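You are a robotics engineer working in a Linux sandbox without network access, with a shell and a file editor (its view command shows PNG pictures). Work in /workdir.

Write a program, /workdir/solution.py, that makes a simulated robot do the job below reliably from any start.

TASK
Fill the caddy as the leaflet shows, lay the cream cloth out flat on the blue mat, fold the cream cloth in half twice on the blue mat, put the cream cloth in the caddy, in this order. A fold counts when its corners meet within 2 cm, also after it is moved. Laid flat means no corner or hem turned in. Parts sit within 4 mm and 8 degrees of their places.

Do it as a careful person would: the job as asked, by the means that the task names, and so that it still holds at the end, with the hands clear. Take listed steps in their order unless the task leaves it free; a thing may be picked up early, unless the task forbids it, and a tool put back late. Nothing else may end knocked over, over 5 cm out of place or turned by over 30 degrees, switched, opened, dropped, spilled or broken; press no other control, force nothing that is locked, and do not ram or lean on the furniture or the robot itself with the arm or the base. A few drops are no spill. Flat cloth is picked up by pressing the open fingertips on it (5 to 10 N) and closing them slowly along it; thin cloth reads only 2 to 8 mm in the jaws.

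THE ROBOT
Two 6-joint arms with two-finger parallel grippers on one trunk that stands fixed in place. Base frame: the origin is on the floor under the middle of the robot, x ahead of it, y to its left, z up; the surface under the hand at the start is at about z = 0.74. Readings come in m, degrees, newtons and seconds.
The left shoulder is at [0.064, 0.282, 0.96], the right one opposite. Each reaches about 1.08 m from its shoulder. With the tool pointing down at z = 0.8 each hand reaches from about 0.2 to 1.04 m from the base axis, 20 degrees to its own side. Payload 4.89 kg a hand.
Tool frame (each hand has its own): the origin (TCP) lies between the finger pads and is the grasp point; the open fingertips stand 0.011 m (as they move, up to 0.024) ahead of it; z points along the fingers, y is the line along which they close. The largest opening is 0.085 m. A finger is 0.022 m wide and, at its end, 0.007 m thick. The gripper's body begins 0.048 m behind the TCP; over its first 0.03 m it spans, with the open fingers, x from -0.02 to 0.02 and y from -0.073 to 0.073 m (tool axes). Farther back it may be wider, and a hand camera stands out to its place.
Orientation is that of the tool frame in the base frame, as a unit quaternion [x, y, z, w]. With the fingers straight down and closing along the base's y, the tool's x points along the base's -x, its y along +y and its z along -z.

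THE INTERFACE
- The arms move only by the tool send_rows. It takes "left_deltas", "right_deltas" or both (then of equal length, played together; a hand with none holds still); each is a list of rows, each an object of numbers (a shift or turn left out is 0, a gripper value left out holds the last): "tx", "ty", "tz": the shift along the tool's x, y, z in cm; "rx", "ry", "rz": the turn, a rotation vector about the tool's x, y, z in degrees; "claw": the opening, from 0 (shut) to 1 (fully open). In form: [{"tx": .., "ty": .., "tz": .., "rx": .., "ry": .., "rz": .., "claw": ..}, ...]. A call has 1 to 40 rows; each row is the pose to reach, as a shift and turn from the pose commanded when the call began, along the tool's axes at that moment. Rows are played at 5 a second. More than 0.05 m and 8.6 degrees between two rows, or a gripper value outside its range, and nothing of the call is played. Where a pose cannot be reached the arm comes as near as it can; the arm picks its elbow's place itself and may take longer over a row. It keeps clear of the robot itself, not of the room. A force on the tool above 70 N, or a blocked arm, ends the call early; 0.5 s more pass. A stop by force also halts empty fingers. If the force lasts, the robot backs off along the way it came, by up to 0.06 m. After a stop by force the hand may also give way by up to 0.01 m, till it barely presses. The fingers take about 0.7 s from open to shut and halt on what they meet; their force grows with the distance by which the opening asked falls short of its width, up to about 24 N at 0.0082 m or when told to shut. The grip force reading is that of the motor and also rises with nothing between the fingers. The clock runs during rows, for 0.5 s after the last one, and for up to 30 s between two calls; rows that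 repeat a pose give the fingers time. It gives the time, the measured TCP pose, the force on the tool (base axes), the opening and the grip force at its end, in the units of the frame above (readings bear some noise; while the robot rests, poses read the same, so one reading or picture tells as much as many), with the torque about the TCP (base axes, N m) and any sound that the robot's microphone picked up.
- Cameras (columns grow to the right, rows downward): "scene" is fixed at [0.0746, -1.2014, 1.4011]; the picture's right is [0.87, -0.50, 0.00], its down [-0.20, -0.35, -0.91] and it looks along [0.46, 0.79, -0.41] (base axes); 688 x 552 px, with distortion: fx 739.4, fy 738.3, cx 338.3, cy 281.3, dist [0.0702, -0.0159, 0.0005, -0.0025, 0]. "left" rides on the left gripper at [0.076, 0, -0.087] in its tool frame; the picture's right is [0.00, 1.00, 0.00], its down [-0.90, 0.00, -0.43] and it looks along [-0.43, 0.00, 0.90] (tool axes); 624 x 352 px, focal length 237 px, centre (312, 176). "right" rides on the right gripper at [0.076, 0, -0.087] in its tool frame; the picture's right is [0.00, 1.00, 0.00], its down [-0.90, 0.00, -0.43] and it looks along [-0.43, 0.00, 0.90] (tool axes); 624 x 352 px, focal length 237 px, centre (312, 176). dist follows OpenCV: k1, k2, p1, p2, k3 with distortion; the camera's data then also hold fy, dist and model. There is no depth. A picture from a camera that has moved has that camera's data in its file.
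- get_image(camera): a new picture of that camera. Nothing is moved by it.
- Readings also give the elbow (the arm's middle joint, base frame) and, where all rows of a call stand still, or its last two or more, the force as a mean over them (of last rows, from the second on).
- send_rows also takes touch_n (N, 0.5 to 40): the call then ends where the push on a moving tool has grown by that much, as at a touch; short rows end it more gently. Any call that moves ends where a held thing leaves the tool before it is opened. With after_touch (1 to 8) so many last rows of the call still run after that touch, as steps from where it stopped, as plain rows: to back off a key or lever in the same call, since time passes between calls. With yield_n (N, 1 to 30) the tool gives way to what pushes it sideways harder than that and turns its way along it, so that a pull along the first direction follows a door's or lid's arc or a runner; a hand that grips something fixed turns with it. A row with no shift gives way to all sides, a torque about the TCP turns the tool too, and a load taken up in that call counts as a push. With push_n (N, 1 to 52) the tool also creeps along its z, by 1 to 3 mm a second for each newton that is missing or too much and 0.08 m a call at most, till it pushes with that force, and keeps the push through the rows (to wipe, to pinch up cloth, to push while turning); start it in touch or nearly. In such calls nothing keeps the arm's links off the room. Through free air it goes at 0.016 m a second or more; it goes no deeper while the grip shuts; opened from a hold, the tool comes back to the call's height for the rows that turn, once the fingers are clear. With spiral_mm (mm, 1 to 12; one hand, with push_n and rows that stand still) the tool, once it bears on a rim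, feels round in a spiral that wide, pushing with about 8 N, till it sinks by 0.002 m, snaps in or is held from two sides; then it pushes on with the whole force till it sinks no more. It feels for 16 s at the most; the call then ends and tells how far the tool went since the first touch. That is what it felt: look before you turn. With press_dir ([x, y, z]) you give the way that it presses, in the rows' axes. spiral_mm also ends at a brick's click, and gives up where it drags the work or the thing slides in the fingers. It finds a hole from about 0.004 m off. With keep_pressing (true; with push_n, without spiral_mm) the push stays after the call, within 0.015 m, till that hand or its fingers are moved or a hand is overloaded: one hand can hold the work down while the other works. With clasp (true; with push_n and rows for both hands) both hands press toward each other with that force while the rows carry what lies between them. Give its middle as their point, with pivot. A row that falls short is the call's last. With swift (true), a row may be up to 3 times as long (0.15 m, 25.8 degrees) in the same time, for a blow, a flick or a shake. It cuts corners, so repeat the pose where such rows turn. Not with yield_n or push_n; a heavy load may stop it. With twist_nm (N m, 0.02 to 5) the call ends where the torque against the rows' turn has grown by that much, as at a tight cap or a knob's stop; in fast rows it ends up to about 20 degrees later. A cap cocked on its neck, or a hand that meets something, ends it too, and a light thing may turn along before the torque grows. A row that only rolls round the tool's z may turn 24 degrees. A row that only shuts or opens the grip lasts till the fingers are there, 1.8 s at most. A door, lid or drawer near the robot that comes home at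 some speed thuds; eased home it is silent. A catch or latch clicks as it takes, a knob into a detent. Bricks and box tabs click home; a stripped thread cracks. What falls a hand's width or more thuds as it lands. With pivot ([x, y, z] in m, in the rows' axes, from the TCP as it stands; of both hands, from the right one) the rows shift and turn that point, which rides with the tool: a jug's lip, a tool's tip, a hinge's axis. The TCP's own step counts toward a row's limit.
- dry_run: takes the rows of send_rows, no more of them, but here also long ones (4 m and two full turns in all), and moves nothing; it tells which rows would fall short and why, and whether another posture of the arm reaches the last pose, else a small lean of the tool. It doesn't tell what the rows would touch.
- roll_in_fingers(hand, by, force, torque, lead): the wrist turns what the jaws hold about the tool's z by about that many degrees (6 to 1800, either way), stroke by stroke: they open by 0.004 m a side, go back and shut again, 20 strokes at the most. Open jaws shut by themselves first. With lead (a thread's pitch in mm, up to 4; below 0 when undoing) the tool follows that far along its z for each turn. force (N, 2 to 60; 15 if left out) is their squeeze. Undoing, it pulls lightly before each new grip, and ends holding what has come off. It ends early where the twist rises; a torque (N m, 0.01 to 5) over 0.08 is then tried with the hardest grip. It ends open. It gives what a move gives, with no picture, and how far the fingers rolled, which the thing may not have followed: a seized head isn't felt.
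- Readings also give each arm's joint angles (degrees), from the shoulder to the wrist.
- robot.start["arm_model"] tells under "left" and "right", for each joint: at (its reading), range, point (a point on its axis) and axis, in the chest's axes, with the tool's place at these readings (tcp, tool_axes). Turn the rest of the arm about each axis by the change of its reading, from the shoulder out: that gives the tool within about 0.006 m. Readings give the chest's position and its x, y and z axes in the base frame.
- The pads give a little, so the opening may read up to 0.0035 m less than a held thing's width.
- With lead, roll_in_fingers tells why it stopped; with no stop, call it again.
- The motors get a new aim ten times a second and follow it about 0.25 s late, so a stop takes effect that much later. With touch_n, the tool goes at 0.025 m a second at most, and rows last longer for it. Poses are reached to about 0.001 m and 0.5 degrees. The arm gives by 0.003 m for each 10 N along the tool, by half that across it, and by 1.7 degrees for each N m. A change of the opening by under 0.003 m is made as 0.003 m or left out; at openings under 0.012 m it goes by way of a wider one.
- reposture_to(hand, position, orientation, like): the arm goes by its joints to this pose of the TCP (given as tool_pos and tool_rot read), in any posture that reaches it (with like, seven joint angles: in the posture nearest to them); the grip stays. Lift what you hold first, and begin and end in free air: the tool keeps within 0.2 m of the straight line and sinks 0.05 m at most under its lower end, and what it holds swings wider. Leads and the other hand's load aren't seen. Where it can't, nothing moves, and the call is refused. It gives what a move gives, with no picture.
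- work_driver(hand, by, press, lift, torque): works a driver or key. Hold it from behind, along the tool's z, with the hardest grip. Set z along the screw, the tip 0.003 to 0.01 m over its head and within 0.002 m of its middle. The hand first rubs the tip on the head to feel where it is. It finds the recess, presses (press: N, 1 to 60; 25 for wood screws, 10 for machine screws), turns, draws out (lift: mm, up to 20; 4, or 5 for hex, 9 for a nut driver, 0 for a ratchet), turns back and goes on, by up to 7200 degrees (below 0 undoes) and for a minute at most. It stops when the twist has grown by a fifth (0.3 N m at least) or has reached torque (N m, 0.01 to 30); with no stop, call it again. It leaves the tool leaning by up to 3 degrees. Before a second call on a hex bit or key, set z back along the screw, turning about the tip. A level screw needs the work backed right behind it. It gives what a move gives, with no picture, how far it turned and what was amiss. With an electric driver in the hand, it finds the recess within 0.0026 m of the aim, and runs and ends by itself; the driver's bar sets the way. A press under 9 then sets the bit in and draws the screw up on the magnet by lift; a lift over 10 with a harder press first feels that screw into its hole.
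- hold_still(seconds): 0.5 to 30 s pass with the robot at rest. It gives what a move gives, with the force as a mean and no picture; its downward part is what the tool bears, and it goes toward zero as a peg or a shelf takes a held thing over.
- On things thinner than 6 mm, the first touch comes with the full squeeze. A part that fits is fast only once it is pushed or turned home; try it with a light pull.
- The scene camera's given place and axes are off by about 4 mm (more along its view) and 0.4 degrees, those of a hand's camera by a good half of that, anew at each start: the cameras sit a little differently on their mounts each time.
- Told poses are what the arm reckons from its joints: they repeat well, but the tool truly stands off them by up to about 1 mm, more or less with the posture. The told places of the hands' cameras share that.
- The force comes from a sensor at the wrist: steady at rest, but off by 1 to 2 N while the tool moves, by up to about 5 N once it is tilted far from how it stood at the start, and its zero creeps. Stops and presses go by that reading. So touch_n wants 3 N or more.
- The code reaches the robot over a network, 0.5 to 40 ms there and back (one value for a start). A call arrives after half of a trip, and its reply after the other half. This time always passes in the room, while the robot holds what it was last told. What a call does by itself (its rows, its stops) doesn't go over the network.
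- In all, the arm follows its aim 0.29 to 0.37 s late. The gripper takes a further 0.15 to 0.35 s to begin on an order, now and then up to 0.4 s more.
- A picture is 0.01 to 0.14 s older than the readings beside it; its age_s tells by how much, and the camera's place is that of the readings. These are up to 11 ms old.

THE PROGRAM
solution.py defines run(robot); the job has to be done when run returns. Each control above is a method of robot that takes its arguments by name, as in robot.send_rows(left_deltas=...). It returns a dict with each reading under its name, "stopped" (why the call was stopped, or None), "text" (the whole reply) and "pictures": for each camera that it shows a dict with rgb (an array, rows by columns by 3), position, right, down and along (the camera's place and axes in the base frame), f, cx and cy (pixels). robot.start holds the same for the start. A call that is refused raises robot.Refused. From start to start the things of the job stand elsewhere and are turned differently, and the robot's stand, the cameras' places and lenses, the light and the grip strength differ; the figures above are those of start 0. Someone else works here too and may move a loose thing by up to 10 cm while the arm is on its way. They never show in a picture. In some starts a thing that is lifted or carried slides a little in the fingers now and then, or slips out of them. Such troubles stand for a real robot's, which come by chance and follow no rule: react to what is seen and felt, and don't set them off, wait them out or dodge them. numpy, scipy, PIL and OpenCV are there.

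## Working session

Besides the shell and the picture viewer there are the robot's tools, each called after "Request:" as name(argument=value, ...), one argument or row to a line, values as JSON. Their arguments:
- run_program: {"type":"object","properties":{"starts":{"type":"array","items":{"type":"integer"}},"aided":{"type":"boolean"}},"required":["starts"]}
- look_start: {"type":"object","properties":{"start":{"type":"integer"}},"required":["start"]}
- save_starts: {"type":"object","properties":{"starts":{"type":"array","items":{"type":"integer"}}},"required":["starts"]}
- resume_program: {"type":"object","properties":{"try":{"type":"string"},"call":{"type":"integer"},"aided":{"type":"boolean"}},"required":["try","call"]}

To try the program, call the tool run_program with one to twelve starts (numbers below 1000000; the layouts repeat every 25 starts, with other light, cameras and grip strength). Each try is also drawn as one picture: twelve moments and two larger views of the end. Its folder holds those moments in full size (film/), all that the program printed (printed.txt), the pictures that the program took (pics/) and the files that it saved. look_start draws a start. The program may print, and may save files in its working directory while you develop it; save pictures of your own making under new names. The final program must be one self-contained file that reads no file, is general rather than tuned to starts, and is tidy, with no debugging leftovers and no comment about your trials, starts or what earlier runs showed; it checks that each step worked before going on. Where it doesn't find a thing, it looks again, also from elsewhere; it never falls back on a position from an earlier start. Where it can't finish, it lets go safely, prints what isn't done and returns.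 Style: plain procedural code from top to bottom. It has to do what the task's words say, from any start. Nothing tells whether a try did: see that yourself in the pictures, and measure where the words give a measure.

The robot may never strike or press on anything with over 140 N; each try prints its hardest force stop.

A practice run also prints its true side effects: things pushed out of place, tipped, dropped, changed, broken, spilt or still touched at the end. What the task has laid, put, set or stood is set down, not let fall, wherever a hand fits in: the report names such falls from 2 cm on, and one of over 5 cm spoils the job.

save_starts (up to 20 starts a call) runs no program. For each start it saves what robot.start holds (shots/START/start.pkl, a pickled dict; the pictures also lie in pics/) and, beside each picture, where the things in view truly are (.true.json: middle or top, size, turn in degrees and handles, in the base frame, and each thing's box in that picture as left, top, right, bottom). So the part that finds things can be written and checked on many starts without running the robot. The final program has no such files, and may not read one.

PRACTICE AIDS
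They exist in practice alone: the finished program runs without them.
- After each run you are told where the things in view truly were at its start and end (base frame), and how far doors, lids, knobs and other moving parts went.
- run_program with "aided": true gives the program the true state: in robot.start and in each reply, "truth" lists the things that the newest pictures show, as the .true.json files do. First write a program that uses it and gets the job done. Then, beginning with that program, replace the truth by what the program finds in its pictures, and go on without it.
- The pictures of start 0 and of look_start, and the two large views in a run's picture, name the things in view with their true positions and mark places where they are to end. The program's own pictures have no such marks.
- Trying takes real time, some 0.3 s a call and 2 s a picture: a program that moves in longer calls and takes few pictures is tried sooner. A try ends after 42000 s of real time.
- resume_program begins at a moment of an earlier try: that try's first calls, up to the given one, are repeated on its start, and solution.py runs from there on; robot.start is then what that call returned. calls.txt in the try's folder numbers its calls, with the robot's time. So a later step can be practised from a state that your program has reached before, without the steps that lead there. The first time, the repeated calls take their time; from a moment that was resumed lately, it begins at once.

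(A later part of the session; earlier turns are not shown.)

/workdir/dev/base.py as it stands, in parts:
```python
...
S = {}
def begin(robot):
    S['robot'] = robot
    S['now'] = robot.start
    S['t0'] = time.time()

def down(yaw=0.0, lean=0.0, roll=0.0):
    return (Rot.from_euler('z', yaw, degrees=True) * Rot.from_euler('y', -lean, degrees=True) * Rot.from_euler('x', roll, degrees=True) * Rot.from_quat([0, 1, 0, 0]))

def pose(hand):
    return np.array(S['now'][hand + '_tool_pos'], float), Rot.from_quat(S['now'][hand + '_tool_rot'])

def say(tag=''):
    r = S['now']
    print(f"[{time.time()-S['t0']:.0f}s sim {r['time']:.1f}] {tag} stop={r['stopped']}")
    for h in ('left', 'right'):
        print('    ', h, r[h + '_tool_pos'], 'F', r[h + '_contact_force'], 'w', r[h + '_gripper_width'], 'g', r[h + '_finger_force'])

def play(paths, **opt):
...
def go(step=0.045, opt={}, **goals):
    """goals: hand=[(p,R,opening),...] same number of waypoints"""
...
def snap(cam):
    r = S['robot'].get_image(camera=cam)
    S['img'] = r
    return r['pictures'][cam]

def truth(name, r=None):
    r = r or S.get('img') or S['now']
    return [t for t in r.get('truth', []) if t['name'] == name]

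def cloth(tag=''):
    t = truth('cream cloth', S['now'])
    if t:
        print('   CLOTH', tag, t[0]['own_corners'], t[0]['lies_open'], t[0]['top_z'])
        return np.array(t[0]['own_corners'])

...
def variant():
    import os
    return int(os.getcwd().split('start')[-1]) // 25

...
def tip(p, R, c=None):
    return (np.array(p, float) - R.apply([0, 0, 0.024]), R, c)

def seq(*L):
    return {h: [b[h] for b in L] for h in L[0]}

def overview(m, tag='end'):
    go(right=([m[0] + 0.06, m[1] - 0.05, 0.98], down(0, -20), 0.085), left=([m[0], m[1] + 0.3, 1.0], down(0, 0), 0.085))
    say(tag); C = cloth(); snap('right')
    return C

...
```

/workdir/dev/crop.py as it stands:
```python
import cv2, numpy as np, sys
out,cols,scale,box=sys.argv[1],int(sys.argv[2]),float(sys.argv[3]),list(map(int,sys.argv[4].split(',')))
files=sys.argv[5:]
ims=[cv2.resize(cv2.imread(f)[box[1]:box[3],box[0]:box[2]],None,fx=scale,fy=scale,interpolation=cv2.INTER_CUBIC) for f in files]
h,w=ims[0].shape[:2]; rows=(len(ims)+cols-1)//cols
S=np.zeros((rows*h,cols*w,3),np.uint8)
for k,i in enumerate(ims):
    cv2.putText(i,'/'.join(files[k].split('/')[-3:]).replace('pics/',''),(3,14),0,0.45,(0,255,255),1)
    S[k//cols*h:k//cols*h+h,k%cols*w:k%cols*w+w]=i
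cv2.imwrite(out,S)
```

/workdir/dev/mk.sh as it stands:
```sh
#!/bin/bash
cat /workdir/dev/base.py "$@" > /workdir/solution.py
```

View /workdir/view/a.png

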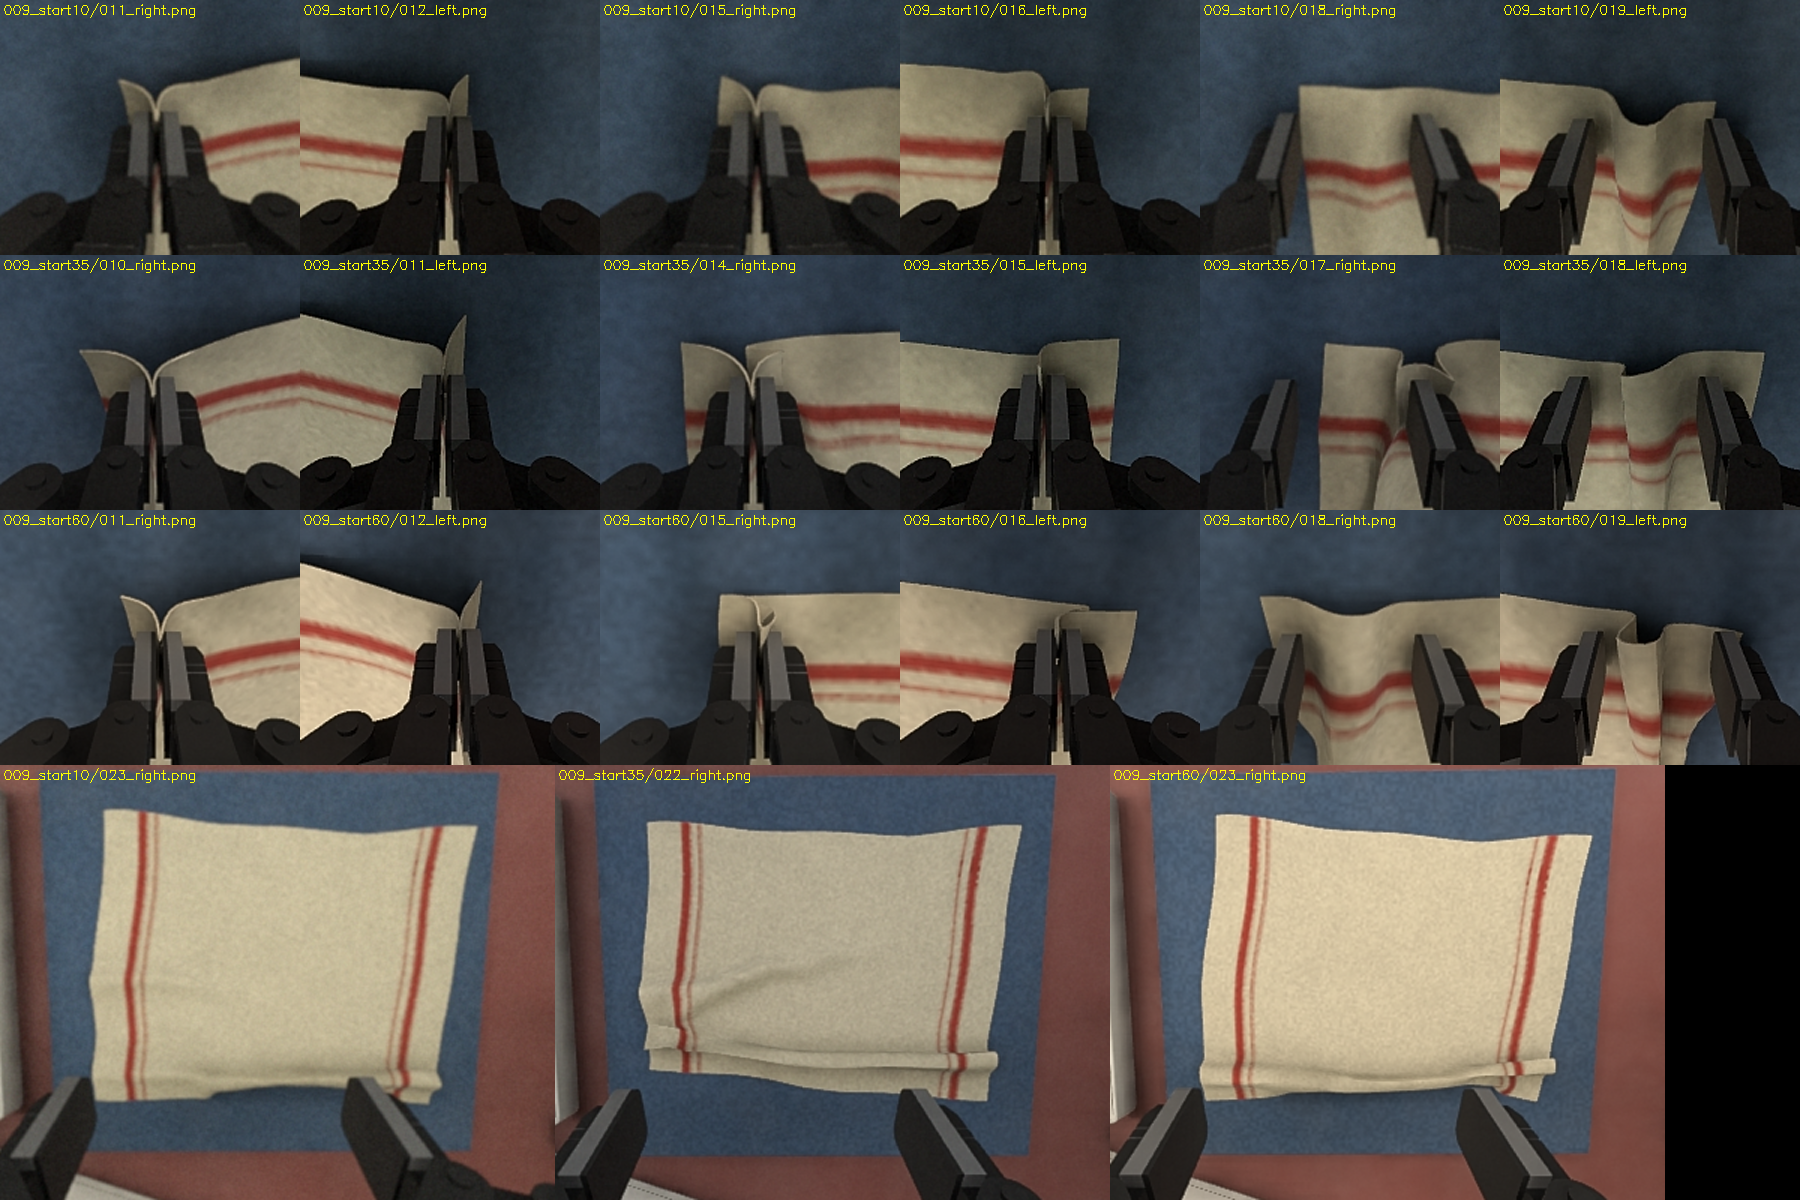

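```bash
cd /workdir
python3 - <<'E'
s=open('dev/base.py').read()
s=s.replace("S = {}\n","S = {}\n\ndef print(*a):\n    with open('log.txt', 'a') as f:\n        f.write(' '.join(map(str, a)) + '\\n')\n",1)
s=s.replace('''    for h in ('left', 'right'):
        print('    ', h, r[h + '_tool_pos'], 'F', r[h + '_contact_force'], 'w', r[h + '_gripper_width'], 'g', r[h + '_finger_force'])''','''    print('    ', *[f"{h[0]} {r[h + '_tool_pos']} F{r[h + '_contact_force']} w{r[h + '_gripper_width']} g{r[h + '_finger_force']} |" for h in ('left', 'right')])''')
s+='''

def pinch4(spots, floor, push=7, rows=6, shift=None):
    """spots: hand -> (xy, R, opening)"""
    go(**{h: [tip([*p[:2], floor + 0.04], R, w), tip([*p[:2], floor + 0.003], R, w)] for h, (p, R, w) in spots.items()})
    P = {}
    for h, (p, R, w) in spots.items():
        q, R = pose(h)
        s = np.zeros(3) if not shift else shift[h]
        P[h] = [(q, R, w)] * 5 + [(q + s * (i + 1) / rows + R.apply([0.0004 * (i % 2 == 0), 0, 0]), R, w * (1 - (i + 1) / rows)) for i in range(rows)] + [(q + s, R, 0)] * 3
    play(P, push_n=push)
    say('closed')
    print([l for l in S['now']['text'].split('\\n') if not l.startswith(('left_', 'right_', 'chest', 'left j', 'right j'))])
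'''
open('dev/base.py','w').write(s)
E
cat > dev/e8.py <<'E'

def run(robot):
    begin(robot)
    C = cloth()
    v = variant()
    ang, ia, ib, w, rows, push = [(45, 0.028, 0.028, 0.036, 6, 7), (45, 0.034, 0.034, 0.04, 1, 7), (90, 0.014, 0.036, 0.036, 6, 5), (90, 0.014, 0.06, 0.036, 3, 7), (0, 0.03, 0.02, 0.034, 1, 5), (0, 0.03, 0.02, 0.034, 6, 9)][v]
    e = C[3][:2] - C[2][:2]; e /= np.linalg.norm(e); n = np.array([e[1], -e[0]])
    yaw = np.degrees(np.arctan2(n[1], n[0]))
    a = C[2][:2] - ia * n + ib * e
    b = C[3][:2] - ia * n - ib * e
    Ra, Rb = down(yaw + 90 - ang), down(yaw - 90 + ang)
    go(right=([*a, 0.90], Ra), left=([*b, 0.90], Rb))
    k = w / 2 * np.sin(np.radians(ang))
    pinch4(dict(right=(a, Ra, w), left=(b, Rb, w)), 0.741, push, rows, dict(right=np.array([*(k * e), 0]), left=np.array([*(-k * e), 0])))
    a, b = pose('right')[0][:2], pose('left')[0][:2]
    m = truth('blue mat', robot.start)[0]['top']
    d = np.linalg.norm(a - b) / 2 - 0.001
    def both(x, z, c=0, y=m[1], dd=0): return {h: tip([x, y + s * (d + dd), z], down(-s * (90 - ang)), c) for h, s in (('right', -1), ('left', 1))}
    L = 0.282 - ia - 0.015 * np.cos(np.radians(ang))
    x0 = m[0] - 0.141 - 0.03
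    go(**seq(dict(right=tip([*a, 0.77], Ra, 0), left=tip([*b, 0.77], Rb, 0)), both(0.55, 0.76 + L, y=(a[1] + b[1]) / 2), both(x0 - 0.06, 0.765 + L)), step=0.04)
    say('hang'); cloth(); snap('scene')
    go(**seq(both(x0 - 0.03, 0.745 + L), both(x0 + L - 0.06, 0.785), both(x0 + L + 0.005, 0.785)), step=0.025)
    say('laid'); cloth()
    go(**seq(both(x0 + L - 0.015, 0.748, dd=-0.01 * np.sin(np.radians(ang)))), step=0.008)
    say('back'); cloth(); snap('right'); snap('left')
    out = {h: np.array([np.cos(np.radians(ang)), s * np.sin(np.radians(ang)), 0]) for h, s in (('right', -1), ('left', 1))}
    Rr = {h: Rot.from_rotvec(np.cross([0, 0, 1], out[h]) * np.radians(12)) * pose(h)[1] for h in out}
    T = {h: pose(h)[0] + pose(h)[1].apply([0, 0, 0.024]) for h in out}
    go(**{h: tip(T[h], Rr[h], 0) for h in out})
    P = {}
    for h in out:
        q, R = pose(h)
        P[h] = [(q, R, 0)] * 4 + [(q + out[h] * 0.001 * (i + 1), R, 0.03 * (i + 1) / 4) for i in range(4)] + [(q + out[h] * (0.004 + 0.002 * (i + 1)) + [0.007 * (i + 1), 0, 0], R, 0.03) for i in range(6)]
    play(P, push_n=5)
    say('opened'); cloth(); snap('right'); snap('left')
    go(**{h: (pose(h)[0] + [0, 0, 0.08], None) for h in ('left', 'right')})
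    overview(m)
E
dev/mk.sh dev/e8.py
```

```text
(no output)
```

Request:
run_program(
  starts=[10,35,60,85,110,135],
  aided=true,
)

```text
start 10: the program ran to its end; ended at 30 s after 16 calls; force stops 0; side effects: none; picture: runs/010_start10/film.png
truly, at the start (base frame, m): blue starch bottle middle [0.935, 0.313, 0.803], turned -83.0 degrees; yellow stain stick middle [0.968, 0.056, 0.786], turned -118.0 degrees; round clothes brush middle [0.963, 0.16, 0.793], turned -173.0 degrees; green lint roll middle [0.853, 0.287, 0.79], turned 57.0 degrees; orange stopper middle [0.831, 0.209, 0.752], turned -70.0 degrees; cream cloth middle [0.591, 0.257, 0.741], its own corners [[0.437, 0.417, 0.719], [0.464, 0.079, 0.741], [0.745, 0.101, 0.746], [0.709, 0.44, 0.741]], 100% lying open; blue mat top [0.675, -0.105, 0.744], turned -90.0 degrees; caddy top [0.623, -0.475, 0.744], turned -90.0 degrees; caddy middle [0.66, -0.475, 0.772], turned -90.0 degrees
truly, at the end (base frame, m): blue starch bottle middle [0.935, 0.313, 0.803], turned -83.0 degrees; yellow stain stick middle [0.968, 0.056, 0.786], turned -118.0 degrees; round clothes brush middle [0.963, 0.16, 0.793], turned -173.0 degrees; green lint roll middle [0.853, 0.287, 0.79], turned 57.0 degrees; orange stopper middle [0.831, 0.209, 0.752], turned -70.0 degrees; cream cloth middle [0.62, 0.027, 0.752], its own corners [[0.61, 0.027, 0.747], [0.43, -0.004, 0.724], [0.523, 0.017, 0.751], [0.807, 0.041, 0.745]], 46% lying open; blue mat top [0.675, -0.105, 0.744], turned -90.0 degrees; caddy top [0.623, -0.475, 0.744], turned -90.0 degrees; leaflet middle [1.0, -0.237, 0.873], turned -109.0 degrees; caddy middle [0.66, -0.475, 0.772], turned -90.0 degrees

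start 35: the program ran to its end; ended at 30 s after 16 calls; force stops 0; side effects: none; picture: runs/010_start35/film.png
truly, at the start (base frame, m): blue starch bottle middle [0.935, 0.313, 0.803], turned -83.0 degrees; yellow stain stick middle [0.968, 0.056, 0.786], turned -118.0 degrees; round clothes brush middle [0.963, 0.159, 0.793], turned -173.0 degrees; green lint roll middle [0.853, 0.287, 0.79], turned 57.0 degrees; orange stopper middle [0.831, 0.208, 0.752], turned -70.0 degrees; cream cloth middle [0.591, 0.257, 0.741], its own corners [[0.437, 0.417, 0.719], [0.464, 0.078, 0.741], [0.745, 0.101, 0.746], [0.709, 0.44, 0.741]], 100% lying open; blue mat top [0.675, -0.105, 0.744], turned -90.0 degrees; caddy top [0.623, -0.475, 0.744], turned -90.0 degrees; caddy middle [0.66, -0.475, 0.772], turned -90.0 degrees; leaflet middle [1.0, -0.237, 0.873], turned -109.0 degrees
truly, at the end (base frame, m): blue starch bottle middle [0.935, 0.313, 0.803], turned -83.0 degrees; yellow stain stick middle [0.968, 0.056, 0.786], turned -118.0 degrees; round clothes brush middle [0.963, 0.159, 0.793], turned -173.0 degrees; green lint roll middle [0.853, 0.287, 0.79], turned 57.0 degrees; orange stopper middle [0.831, 0.208, 0.752], turned -70.0 degrees; cream cloth middle [0.682, -0.107, 0.746], its own corners [[0.528, 0.063, 0.745], [0.552, -0.278, 0.745], [0.817, -0.243, 0.747], [0.799, 0.04, 0.745]], 96% lying open; blue mat top [0.675, -0.105, 0.744], turned -90.0 degrees; caddy top [0.623, -0.475, 0.744], turned -90.0 degrees; leaflet middle [1.0, -0.237, 0.873], turned -109.0 degrees; caddy middle [0.66, -0.475, 0.772], turned -90.0 degrees

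start 60: the program ran to its end; ended at 28 s after 16 calls; force stops 0; side effects: none; picture: runs/010_start60/film.png
truly, at the start (base frame, m): blue starch bottle middle [0.935, 0.313, 0.803], turned -83.0 degrees; yellow stain stick middle [0.968, 0.056, 0.786], turned -118.0 degrees; round clothes brush middle [0.963, 0.159, 0.793], turned -173.0 degrees; green lint roll middle [0.853, 0.287, 0.79], turned 57.0 degrees; orange stopper middle [0.831, 0.208, 0.752], turned -70.0 degrees; cream cloth middle [0.591, 0.257, 0.741], its own corners [[0.437, 0.417, 0.719], [0.464, 0.078, 0.741], [0.745, 0.101, 0.746], [0.709, 0.44, 0.741]], 100% lying open; blue mat top [0.675, -0.105, 0.744], turned -90.0 degrees; caddy top [0.623, -0.475, 0.744], turned -90.0 degrees
truly, at the end (base frame, m): blue starch bottle middle [0.935, 0.313, 0.803], turned -83.0 degrees; yellow stain stick middle [0.968, 0.056, 0.786], turned -118.0 degrees; round clothes brush middle [0.963, 0.159, 0.793], turned -173.0 degrees; green lint roll middle [0.853, 0.287, 0.79], turned 57.0 degrees; orange stopper middle [0.831, 0.208, 0.752], turned -70.0 degrees; cream cloth middle [0.674, -0.102, 0.747], its own corners [[0.535, 0.076, 0.745], [0.556, -0.262, 0.745], [0.808, -0.258, 0.745], [0.814, 0.045, 0.747]], 90% lying open; blue mat top [0.675, -0.105, 0.744], turned -90.0 degrees; caddy top [0.623, -0.475, 0.744], turned -90.0 degrees; leaflet middle [1.0, -0.237, 0.873], turned -109.0 degrees; caddy middle [0.66, -0.475, 0.772], turned -90.0 degrees

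start 85: the program ran to its end; ended at 30 s after 16 calls; force stops 0; side effects: none; picture: runs/010_start85/film.png
truly, at the start (base frame, m): blue starch bottle middle [0.935, 0.313, 0.803], turned -83.0 degrees; yellow stain stick middle [0.968, 0.056, 0.786], turned -118.0 degrees; round clothes brush middle [0.963, 0.159, 0.793], turned -173.0 degrees; green lint roll middle [0.853, 0.287, 0.79], turned 57.0 degrees; orange stopper middle [0.831, 0.208, 0.752], turned -70.0 degrees; cream cloth middle [0.591, 0.257, 0.741], its own corners [[0.437, 0.417, 0.719], [0.464, 0.078, 0.741], [0.745, 0.101, 0.746], [0.709, 0.44, 0.741]], 100% lying open; blue mat top [0.675, -0.105, 0.744], turned -90.0 degrees; caddy top [0.623, -0.475, 0.744], turned -90.0 degrees
truly, at the end (base frame, m): blue starch bottle middle [0.935, 0.313, 0.803], turned -83.0 degrees; yellow stain stick middle [0.968, 0.056, 0.786], turned -118.0 degrees; round clothes brush middle [0.963, 0.159, 0.793], turned -173.0 degrees; green lint roll middle [0.853, 0.287, 0.79], turned 57.0 degrees; orange stopper middle [0.831, 0.208, 0.752], turned -70.0 degrees; cream cloth middle [0.68, -0.104, 0.748], its own corners [[0.56, 0.075, 0.745], [0.548, -0.265, 0.745], [0.795, -0.195, 0.745], [0.788, 0.022, 0.746]], 83% lying open; blue mat top [0.675, -0.105, 0.744], turned -90.0 degrees; caddy top [0.623, -0.475, 0.744], turned -90.0 degrees; leaflet middle [1.0, -0.237, 0.873], turned -109.0 degrees; caddy middle [0.66, -0.475, 0.772], turned -90.0 degrees

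start 110: the program ran to its end; ended at 30 s after 16 calls; force stops 0; side effects: none; picture: runs/010_start110/film.png
truly, at the start (base frame, m): blue starch bottle middle [0.935, 0.313, 0.803], turned -83.0 degrees; yellow stain stick middle [0.968, 0.056, 0.786], turned -118.0 degrees; round clothes brush middle [0.963, 0.159, 0.793], turned -173.0 degrees; green lint roll middle [0.853, 0.287, 0.79], turned 57.0 degrees; orange stopper middle [0.831, 0.208, 0.752], turned -70.0 degrees; cream cloth middle [0.591, 0.257, 0.741], its own corners [[0.437, 0.417, 0.719], [0.464, 0.078, 0.741], [0.745, 0.101, 0.746], [0.709, 0.44, 0.741]], 100% lying open; blue mat top [0.675, -0.105, 0.744], turned -90.0 degrees; caddy top [0.623, -0.475, 0.744], turned -90.0 degrees; caddy middle [0.66, -0.475, 0.772], turned -90.0 degrees; leaflet middle [1.0, -0.237, 0.873], turned -109.0 degrees
truly, at the end (base frame, m): blue starch bottle middle [0.935, 0.313, 0.803], turned -83.0 degrees; yellow stain stick middle [0.968, 0.056, 0.786], turned -118.0 degrees; round clothes brush middle [0.963, 0.159, 0.793], turned -173.0 degrees; green lint roll middle [0.853, 0.287, 0.79], turned 57.0 degrees; orange stopper middle [0.831, 0.208, 0.752], turned -70.0 degrees; cream cloth middle [0.677, -0.096, 0.746], its own corners [[0.558, 0.096, 0.745], [0.52, -0.244, 0.745], [0.794, -0.273, 0.746], [0.798, 0.06, 0.745]], 92% lying open; blue mat top [0.675, -0.105, 0.744], turned -90.0 degrees; caddy top [0.623, -0.475, 0.744], turned -90.0 degrees; leaflet middle [1.0, -0.237, 0.873], turned -109.0 degrees; caddy middle [0.66, -0.475, 0.772], turned -90.0 degrees

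start 135: the program ran to its end; ended at 30 s after 16 calls; force stops 0; side effects: none; picture: runs/010_start135/film.png
truly, at the start (base frame, m): blue starch bottle middle [0.935, 0.313, 0.803], turned -83.0 degrees; yellow stain stick middle [0.968, 0.056, 0.786], turned -118.0 degrees; round clothes brush middle [0.963, 0.16, 0.793], turned -173.0 degrees; green lint roll middle [0.853, 0.287, 0.79], turned 57.0 degrees; orange stopper middle [0.831, 0.209, 0.752], turned -70.0 degrees; cream cloth middle [0.591, 0.257, 0.741], its own corners [[0.437, 0.417, 0.719], [0.464, 0.079, 0.741], [0.745, 0.101, 0.746], [0.709, 0.44, 0.741]], 100% lying open; blue mat top [0.675, -0.105, 0.744], turned -90.0 degrees; caddy top [0.623, -0.475, 0.744], turned -90.0 degrees; caddy middle [0.66, -0.475, 0.772], turned -90.0 degrees; leaflet middle [1.0, -0.237, 0.873], turned -109.0 degrees
truly, at the end (base frame, m): blue starch bottle middle [0.935, 0.313, 0.803], turned -83.0 degrees; yellow stain stick middle [0.968, 0.056, 0.786], turned -118.0 degrees; round clothes brush middle [0.963, 0.16, 0.793], turned -173.0 degrees; green lint roll middle [0.853, 0.287, 0.79], turned 57.0 degrees; orange stopper middle [0.831, 0.209, 0.752], turned -70.0 degrees; cream cloth middle [0.691, -0.105, 0.746], its own corners [[0.543, 0.068, 0.745], [0.561, -0.274, 0.745], [0.809, -0.273, 0.747], [0.8, 0.059, 0.752]], 93% lying open; blue mat top [0.675, -0.105, 0.744], turned -90.0 degrees; caddy top [0.623, -0.475, 0.744], turned -90.0 degrees; leaflet middle [1.0, -0.237, 0.873], turned -109.0 degrees; caddy middle [0.66, -0.475, 0.772], turned -90.0 degrees
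```

```bash
cd /workdir; for s in 10 35 60 85 110 135; do echo == $s; grep -A2 closed runs/010_start$s/log.txt | cut -c1-260;  grep -A1 hang runs/010_start$s/log.txt | cut -c1-200; done; cat > dev/vs.py <<'E'
import cv2,numpy as np,sys
I=[cv2.imread(f) for f in sys.argv[2:]]
w=max(i.shape[1] for i in I)
cv2.imwrite(sys.argv[1],np.vstack([np.pad(i,((0,0),(0,w-i.shape[1]),(0,0))) for i in I]))
E
python3 dev/crop.py view/a.png 4 1.2 162,100,462,290 $(for s in 35 60 110 135; do ls runs/010_start$s/pics/*.png | tail -n 5 | head -4; done); python3 dev/crop.py view/b.png 3 1.3 170,0,540,290 $(for s in 10 35 60 85 110 135; do ls runs/010_start$s/pics/*.png | tail -n 1; done); python3 dev/vs.py view/a.png view/a.png view/b.png
```

```text
== 10
[16s sim 8.6] closed stop=None
     l [0.6868, 0.3962, 0.7653] F[-2.2, 0.2, 8.6] w0.002 g31.8 | r [0.7131, 0.1384, 0.7654] F[-0.1, -2.2, 7.5] w0.0 g22.1 |
['time: 8.6']
[35s sim 13.2] hang stop=None
     l [0.4429, 0.0247, 1.0299] F[0.2, -0.7, -0.6] w0.002 g32.0 | r [0.4459, -0.2343, 1.0305] F[0.5, -0.3, 0.3] w0.0 g21.9 |
== 35
[12s sim 7.8] closed stop=None
     l [0.6817, 0.3891, 0.7649] F[1.1, 0.6, 8.2] w0.0024 g3.7 | r [0.7068, 0.1455, 0.7653] F[1.2, -1.0, 7.6] w0.0012 g31.5 |
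['time: 7.8']
[35s sim 12.9] hang stop=None
     l [0.4463, 0.0177, 1.0269] F[-0.4, -0.2, -0.1] w0.002 g3.6 | r [0.4447, -0.225, 1.0236] F[0.0, 0.1, -0.3] w0.0008 g30.8 |
== 60
[16s sim 9.3] closed stop=None
     l [0.701, 0.387, 0.7649] F[-0.6, 1.8, 6.7] w0.0021 g13.7 | r [0.7263, 0.1532, 0.7654] F[-0.1, -1.3, 3.8] w0.0021 g27.6 |
['time: 9.3']
[36s sim 13.9] hang stop=None
     l [0.4432, 0.0116, 1.0561] F[0.1, 0.5, 0.0] w0.0021 g13.1 | r [0.445, -0.2218, 1.0549] F[-0.3, 0.2, -0.3] w0.0021 g27.1 |
== 85
[13s sim 8.6] closed stop=None
     l [0.7034, 0.3607, 0.7649] F[-0.2, -0.9, 5.9] w0.0019 g10.9 | r [0.7236, 0.1772, 0.7652] F[-0.5, 0.9, 6.0] w0.0019 g36.8 |
['time: 8.6']
[34s sim 13.9] hang stop=None
     l [0.4453, -0.0136, 1.0539] F[-0.6, -0.1, -1.0] w0.0019 g11.0 | r [0.445, -0.1966, 1.0523] F[-0.3, -0.1, 0.0] w0.0019 g36.9 |
== 110
[21s sim 9.5] closed stop=None
     l [0.6817, 0.4164, 0.7656] F[0.6, -2.1, 4.6] w0.002 g42.2 | r [0.7134, 0.1182, 0.7696] F[0.0, 1.8, 5.6] w0.0017 g42.1 |
['time: 9.5']
[39s sim 14.5] hang stop=None
     l [0.4449, 0.0443, 1.023] F[0.0, -1.0, -0.5] w0.002 g42.0 | r [0.4444, -0.2548, 1.0246] F[-0.4, 0.7, -0.5] w0.0017 g42.2 |
== 135
[19s sim 9.7] closed stop=None
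     l [0.682, 0.4156, 0.7652] F[-0.1, -2.4, 9.3] w0.0017 g37.8 | r [0.7134, 0.119, 0.7661] F[1.6, 5.5, 9.1] w0.0017 g37.5 |
['time: 9.7']
[36s sim 14.0] hang stop=None
     l [0.4433, 0.043, 1.0222] F[0.4, -1.5, -0.3] w0.0017 g37.4 | r [0.4452, -0.254, 1.0243] F[0.6, 1.6, 0.4] w0.0017 g38.1 |
```

View /workdir/view/a.png

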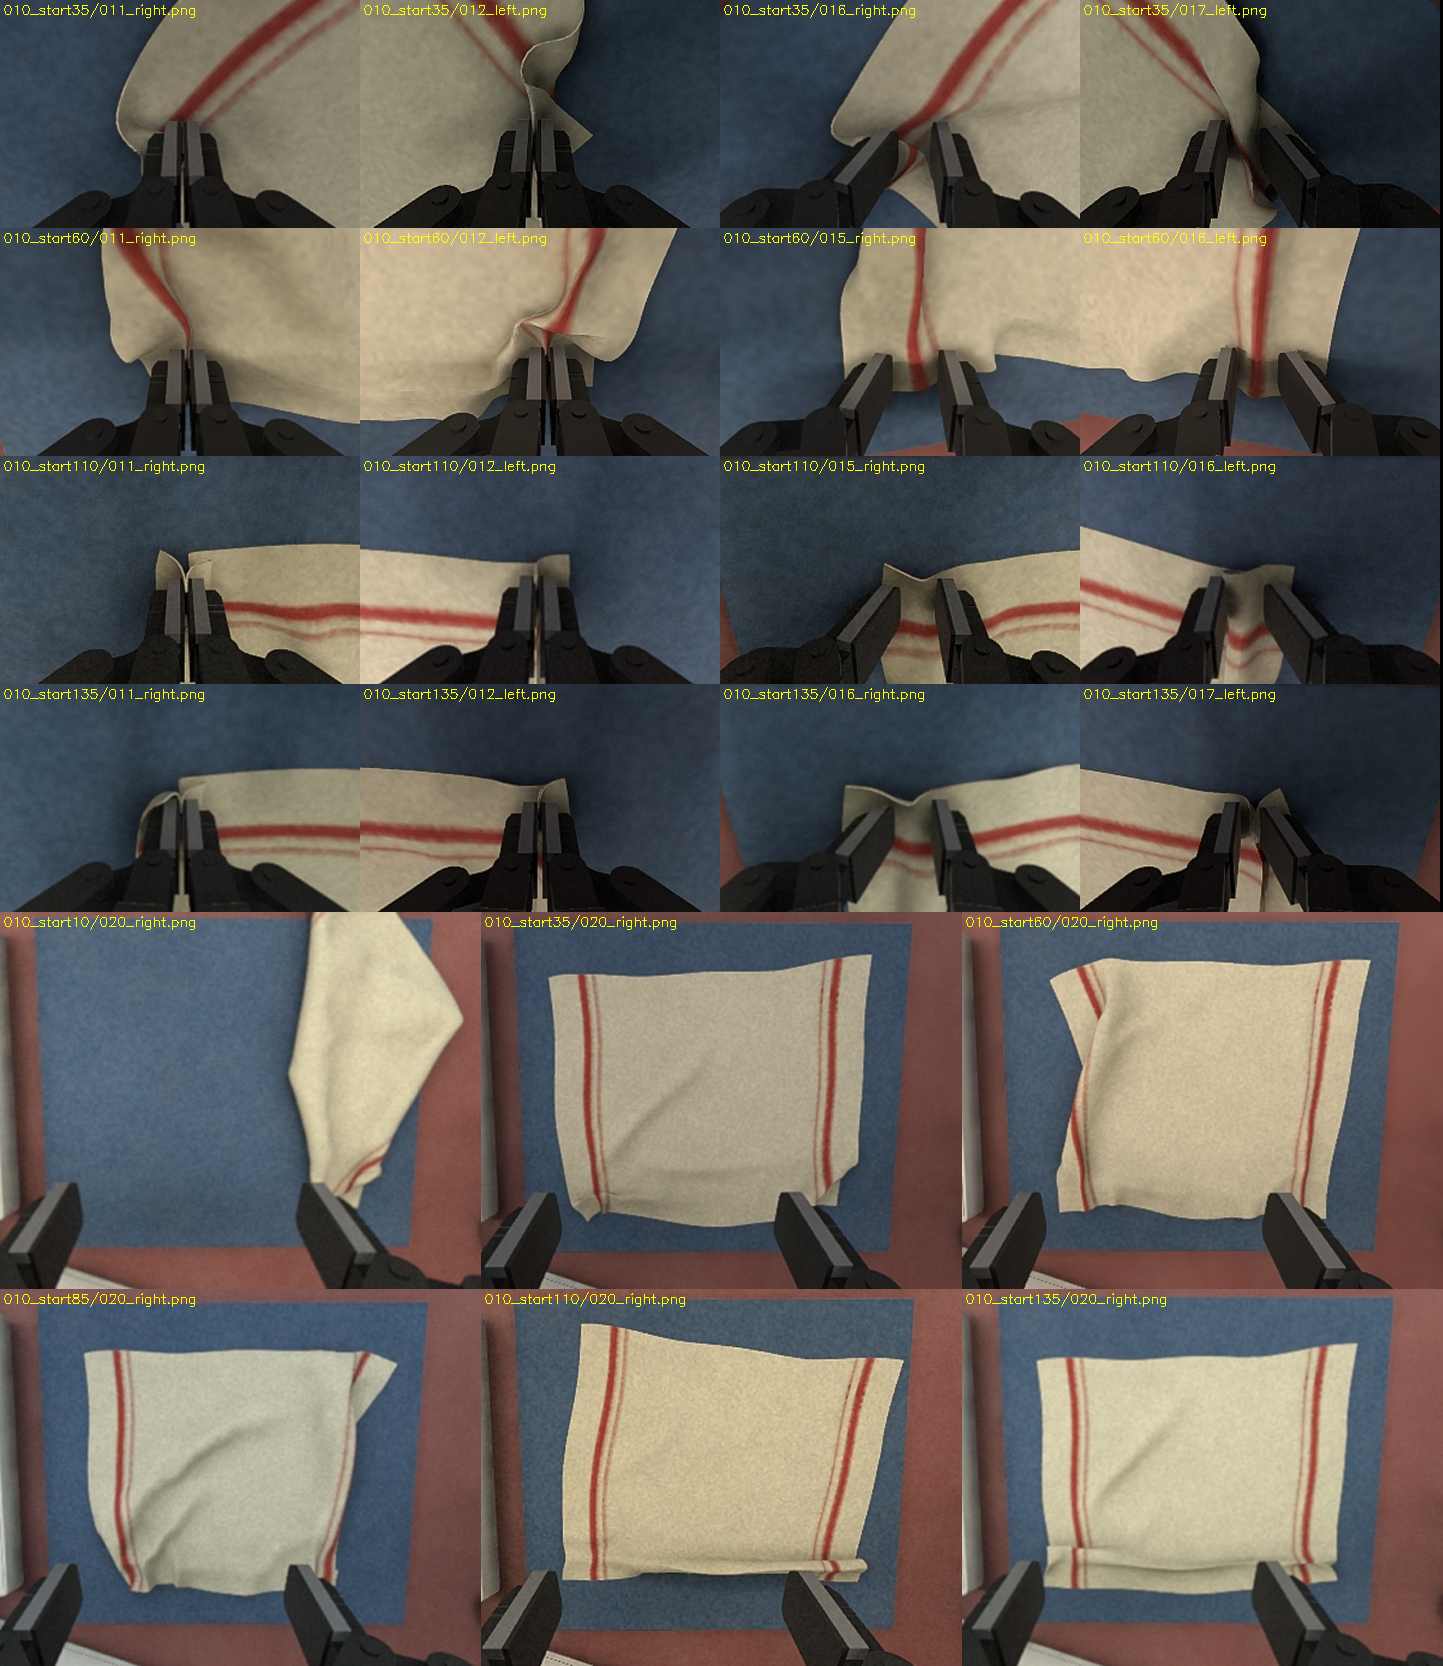

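```bash
cd /workdir; ls dev runs; cat dev/base.py
```

```text
dev:
base.py
crop.py
e1.py
e2.py
e3.py
e4.py
e5.py
e6.py
e7.py
e8.py
mk.sh
sheet.py
vs.py

runs:
003_start0
004_start10
005_start10
006_start10
007_start10
007_start35
007_start60
007_start85
008_start10
009_start10
009_start35
009_start60
009_start85
010_start10
010_start110
010_start135
010_start35
010_start60
010_start85
import time
import numpy as np
import cv2
from scipy.spatial.transform import Rotation as Rot

S = {}

def print(*a):
    with open('log.txt', 'a') as f:
        f.write(' '.join(map(str, a)) + '\n')

def begin(robot):
    S['robot'] = robot
    S['now'] = robot.start
    S['t0'] = time.time()

def down(yaw=0.0, lean=0.0, roll=0.0):
    return (Rot.from_euler('z', yaw, degrees=True) * Rot.from_euler('y', -lean, degrees=True) * Rot.from_euler('x', roll, degrees=True) * Rot.from_quat([0, 1, 0, 0]))

def pose(hand):
    return np.array(S['now'][hand + '_tool_pos'], float), Rot.from_quat(S['now'][hand + '_tool_rot'])

def say(tag=''):
    r = S['now']
    print(f"[{time.time()-S['t0']:.0f}s sim {r['time']:.1f}] {tag} stop={r['stopped']}")
    print('    ', *[f"{h[0]} {r[h + '_tool_pos']} F{r[h + '_contact_force']} w{r[h + '_gripper_width']} g{r[h + '_finger_force']} |" for h in ('left', 'right')])

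def play(paths, **opt):
    n = max(len(p) for p in paths.values())
    for k in range(0, n, 40):
        args = {}
        for hand, path in paths.items():
            p0, R0 = pose(hand) if k == 0 else path[min(k - 1, len(path) - 1)][:2]
            rows = []
            for i in range(k, min(k + 40, n)):
                p, R, c = path[min(i, len(path) - 1)]
                t = R0.inv().apply(p - p0) * 100
                r = (R0.inv() * R).as_rotvec(degrees=True)
                row = dict(zip(('tx', 'ty', 'tz', 'rx', 'ry', 'rz'), map(float, (*t, *r))))
                if c is not None:
                    row['claw'] = float(np.clip(c / 0.085, 0, 1))
                rows.append(row)
            args[hand + '_deltas'] = rows
        S['now'] = S['robot'].send_rows(**args, **opt)
        if S['now']['stopped']:
            break
    return S['now']

def go(step=0.045, opt={}, **goals):
    """goals: hand=[(p,R,opening),...] same number of waypoints"""
    goals = {h: (g if isinstance(g, list) else [g]) for h, g in goals.items()}
    cur = {h: pose(h) for h in goals}
    paths = {h: [] for h in goals}
    for k in range(max(len(g) for g in goals.values())):
        n = 1
        W = {}
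        for h, g in goals.items():
            w = list(g[min(k, len(g) - 1)]) + [None] * 2
            p = cur[h][0] if w[0] is None else np.array(w[0], float)
            R = cur[h][1] if w[1] is None else w[1]
            W[h] = p, R, w[2]
            n = max(n, int(np.ceil(np.linalg.norm(p - cur[h][0]) / step)), int(np.ceil(np.degrees((cur[h][1].inv() * R).magnitude()) / 8)))
        for h, (p, R, c) in W.items():
            rv = (cur[h][1].inv() * R).as_rotvec()
            for i in range(1, n + 1):
                paths[h].append((cur[h][0] + (p - cur[h][0]) * i / n, cur[h][1] * Rot.from_rotvec(rv * i / n), c))
            cur[h] = p, R
    return play(paths, **opt)

def snap(cam):
    r = S['robot'].get_image(camera=cam)
    S['img'] = r
    return r['pictures'][cam]

def truth(name, r=None):
    r = r or S.get('img') or S['now']
    return [t for t in r.get('truth', []) if t['name'] == name]

def cloth(tag=''):
    t = truth('cream cloth', S['now'])
    if t:
        print('   CLOTH', tag, t[0]['own_corners'], t[0]['lies_open'], t[0]['top_z'])
        return np.array(t[0]['own_corners'])

def pinch(spots, opening=0.04, push=7, rows=8):
    """spots: hand -> (xy, R)"""
    go(**{h: [([*p[:2], 0.80], R, opening), ([*p[:2], 0.775], R, opening)] for h, (p, R) in spots.items()})
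    say('above')
    for h, (p, R) in spots.items():
        go(**{h: ([*p[:2], 0.745], R, opening)}, step=0.005, opt=dict(touch_n=4))
        say('touch')
    play({h: [(*pose(h), opening)] * 2 + [(*pose(h), opening * (1 - (i + 1) / rows)) for i in range(rows)] + [(*pose(h), 0)] * 2 for h in spots}, push_n=push)
    say('closed')

def variant():
    import os
    return int(os.getcwd().split('start')[-1]) // 25

def pinch2(spots, push=7, rows=4):
    """spots: hand -> (xy, R, opening)"""
    go(**{h: [([*p[:2], 0.80], R, w), ([*p[:2], 0.773], R, w)] for h, (p, R, w) in spots.items()})
    play({h: [(*pose(h), w)] * 4 for h, (p, R, w) in spots.items()}, push_n=push)
    say('pressed')
    play({h: [(*pose(h), w)] * 1 + [(*pose(h), w * (1 - (i + 1) / rows)) for i in range(rows)] + [(*pose(h), 0)] * 2 for h, (p, R, w) in spots.items()}, push_n=push)
    say('closed')

def lean_x(hand, a):
    return Rot.from_euler('y', -a, degrees=True) * down(90 if hand == 'right' else -90)

def tip(p, R, c=None):
    return (np.array(p, float) - R.apply([0, 0, 0.024]), R, c)

def seq(*L):
    return {h: [b[h] for b in L] for h in L[0]}

def overview(m, tag='end'):
    go(right=([m[0] + 0.06, m[1] - 0.05, 0.98], down(0, -20), 0.085), left=([m[0], m[1] + 0.3, 1.0], down(0, 0), 0.085))
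    say(tag); C = cloth(); snap('right')
    return C

def pinch3(spots, floor, push=7, rows=3):
    """spots: hand -> (xy, R, opening)"""
    go(**{h: [tip([*p[:2], floor + 0.04], R, w), tip([*p[:2], floor + 0.004], R, w)] for h, (p, R, w) in spots.items()})
    play({h: [(*pose(h), w)] * 5 + [(*pose(h), w * (1 - (i + 1) / rows)) for i in range(rows)] + [(*pose(h), 0)] * 1 for h, (p, R, w) in spots.items()}, push_n=push)
    say('closed')


def pinch4(spots, floor, push=7, rows=6, shift=None):
    """spots: hand -> (xy, R, opening)"""
    go(**{h: [tip([*p[:2], floor + 0.04], R, w), tip([*p[:2], floor + 0.003], R, w)] for h, (p, R, w) in spots.items()})
    P = {}
    for h, (p, R, w) in spots.items():
        q, R = pose(h)
        s = np.zeros(3) if not shift else shift[h]
        P[h] = [(q, R, w)] * 5 + [(q + s * (i + 1) / rows + R.apply([0.0004 * (i % 2 == 0), 0, 0]), R, w * (1 - (i + 1) / rows)) for i in range(rows)] + [(q + s, R, 0)] * 3
    play(P, push_n=push)
    say('closed')
    print([l for l in S['now']['text'].split('\n') if not l.startswith(('left_', 'right_', 'chest', 'left j', 'right j'))])
```

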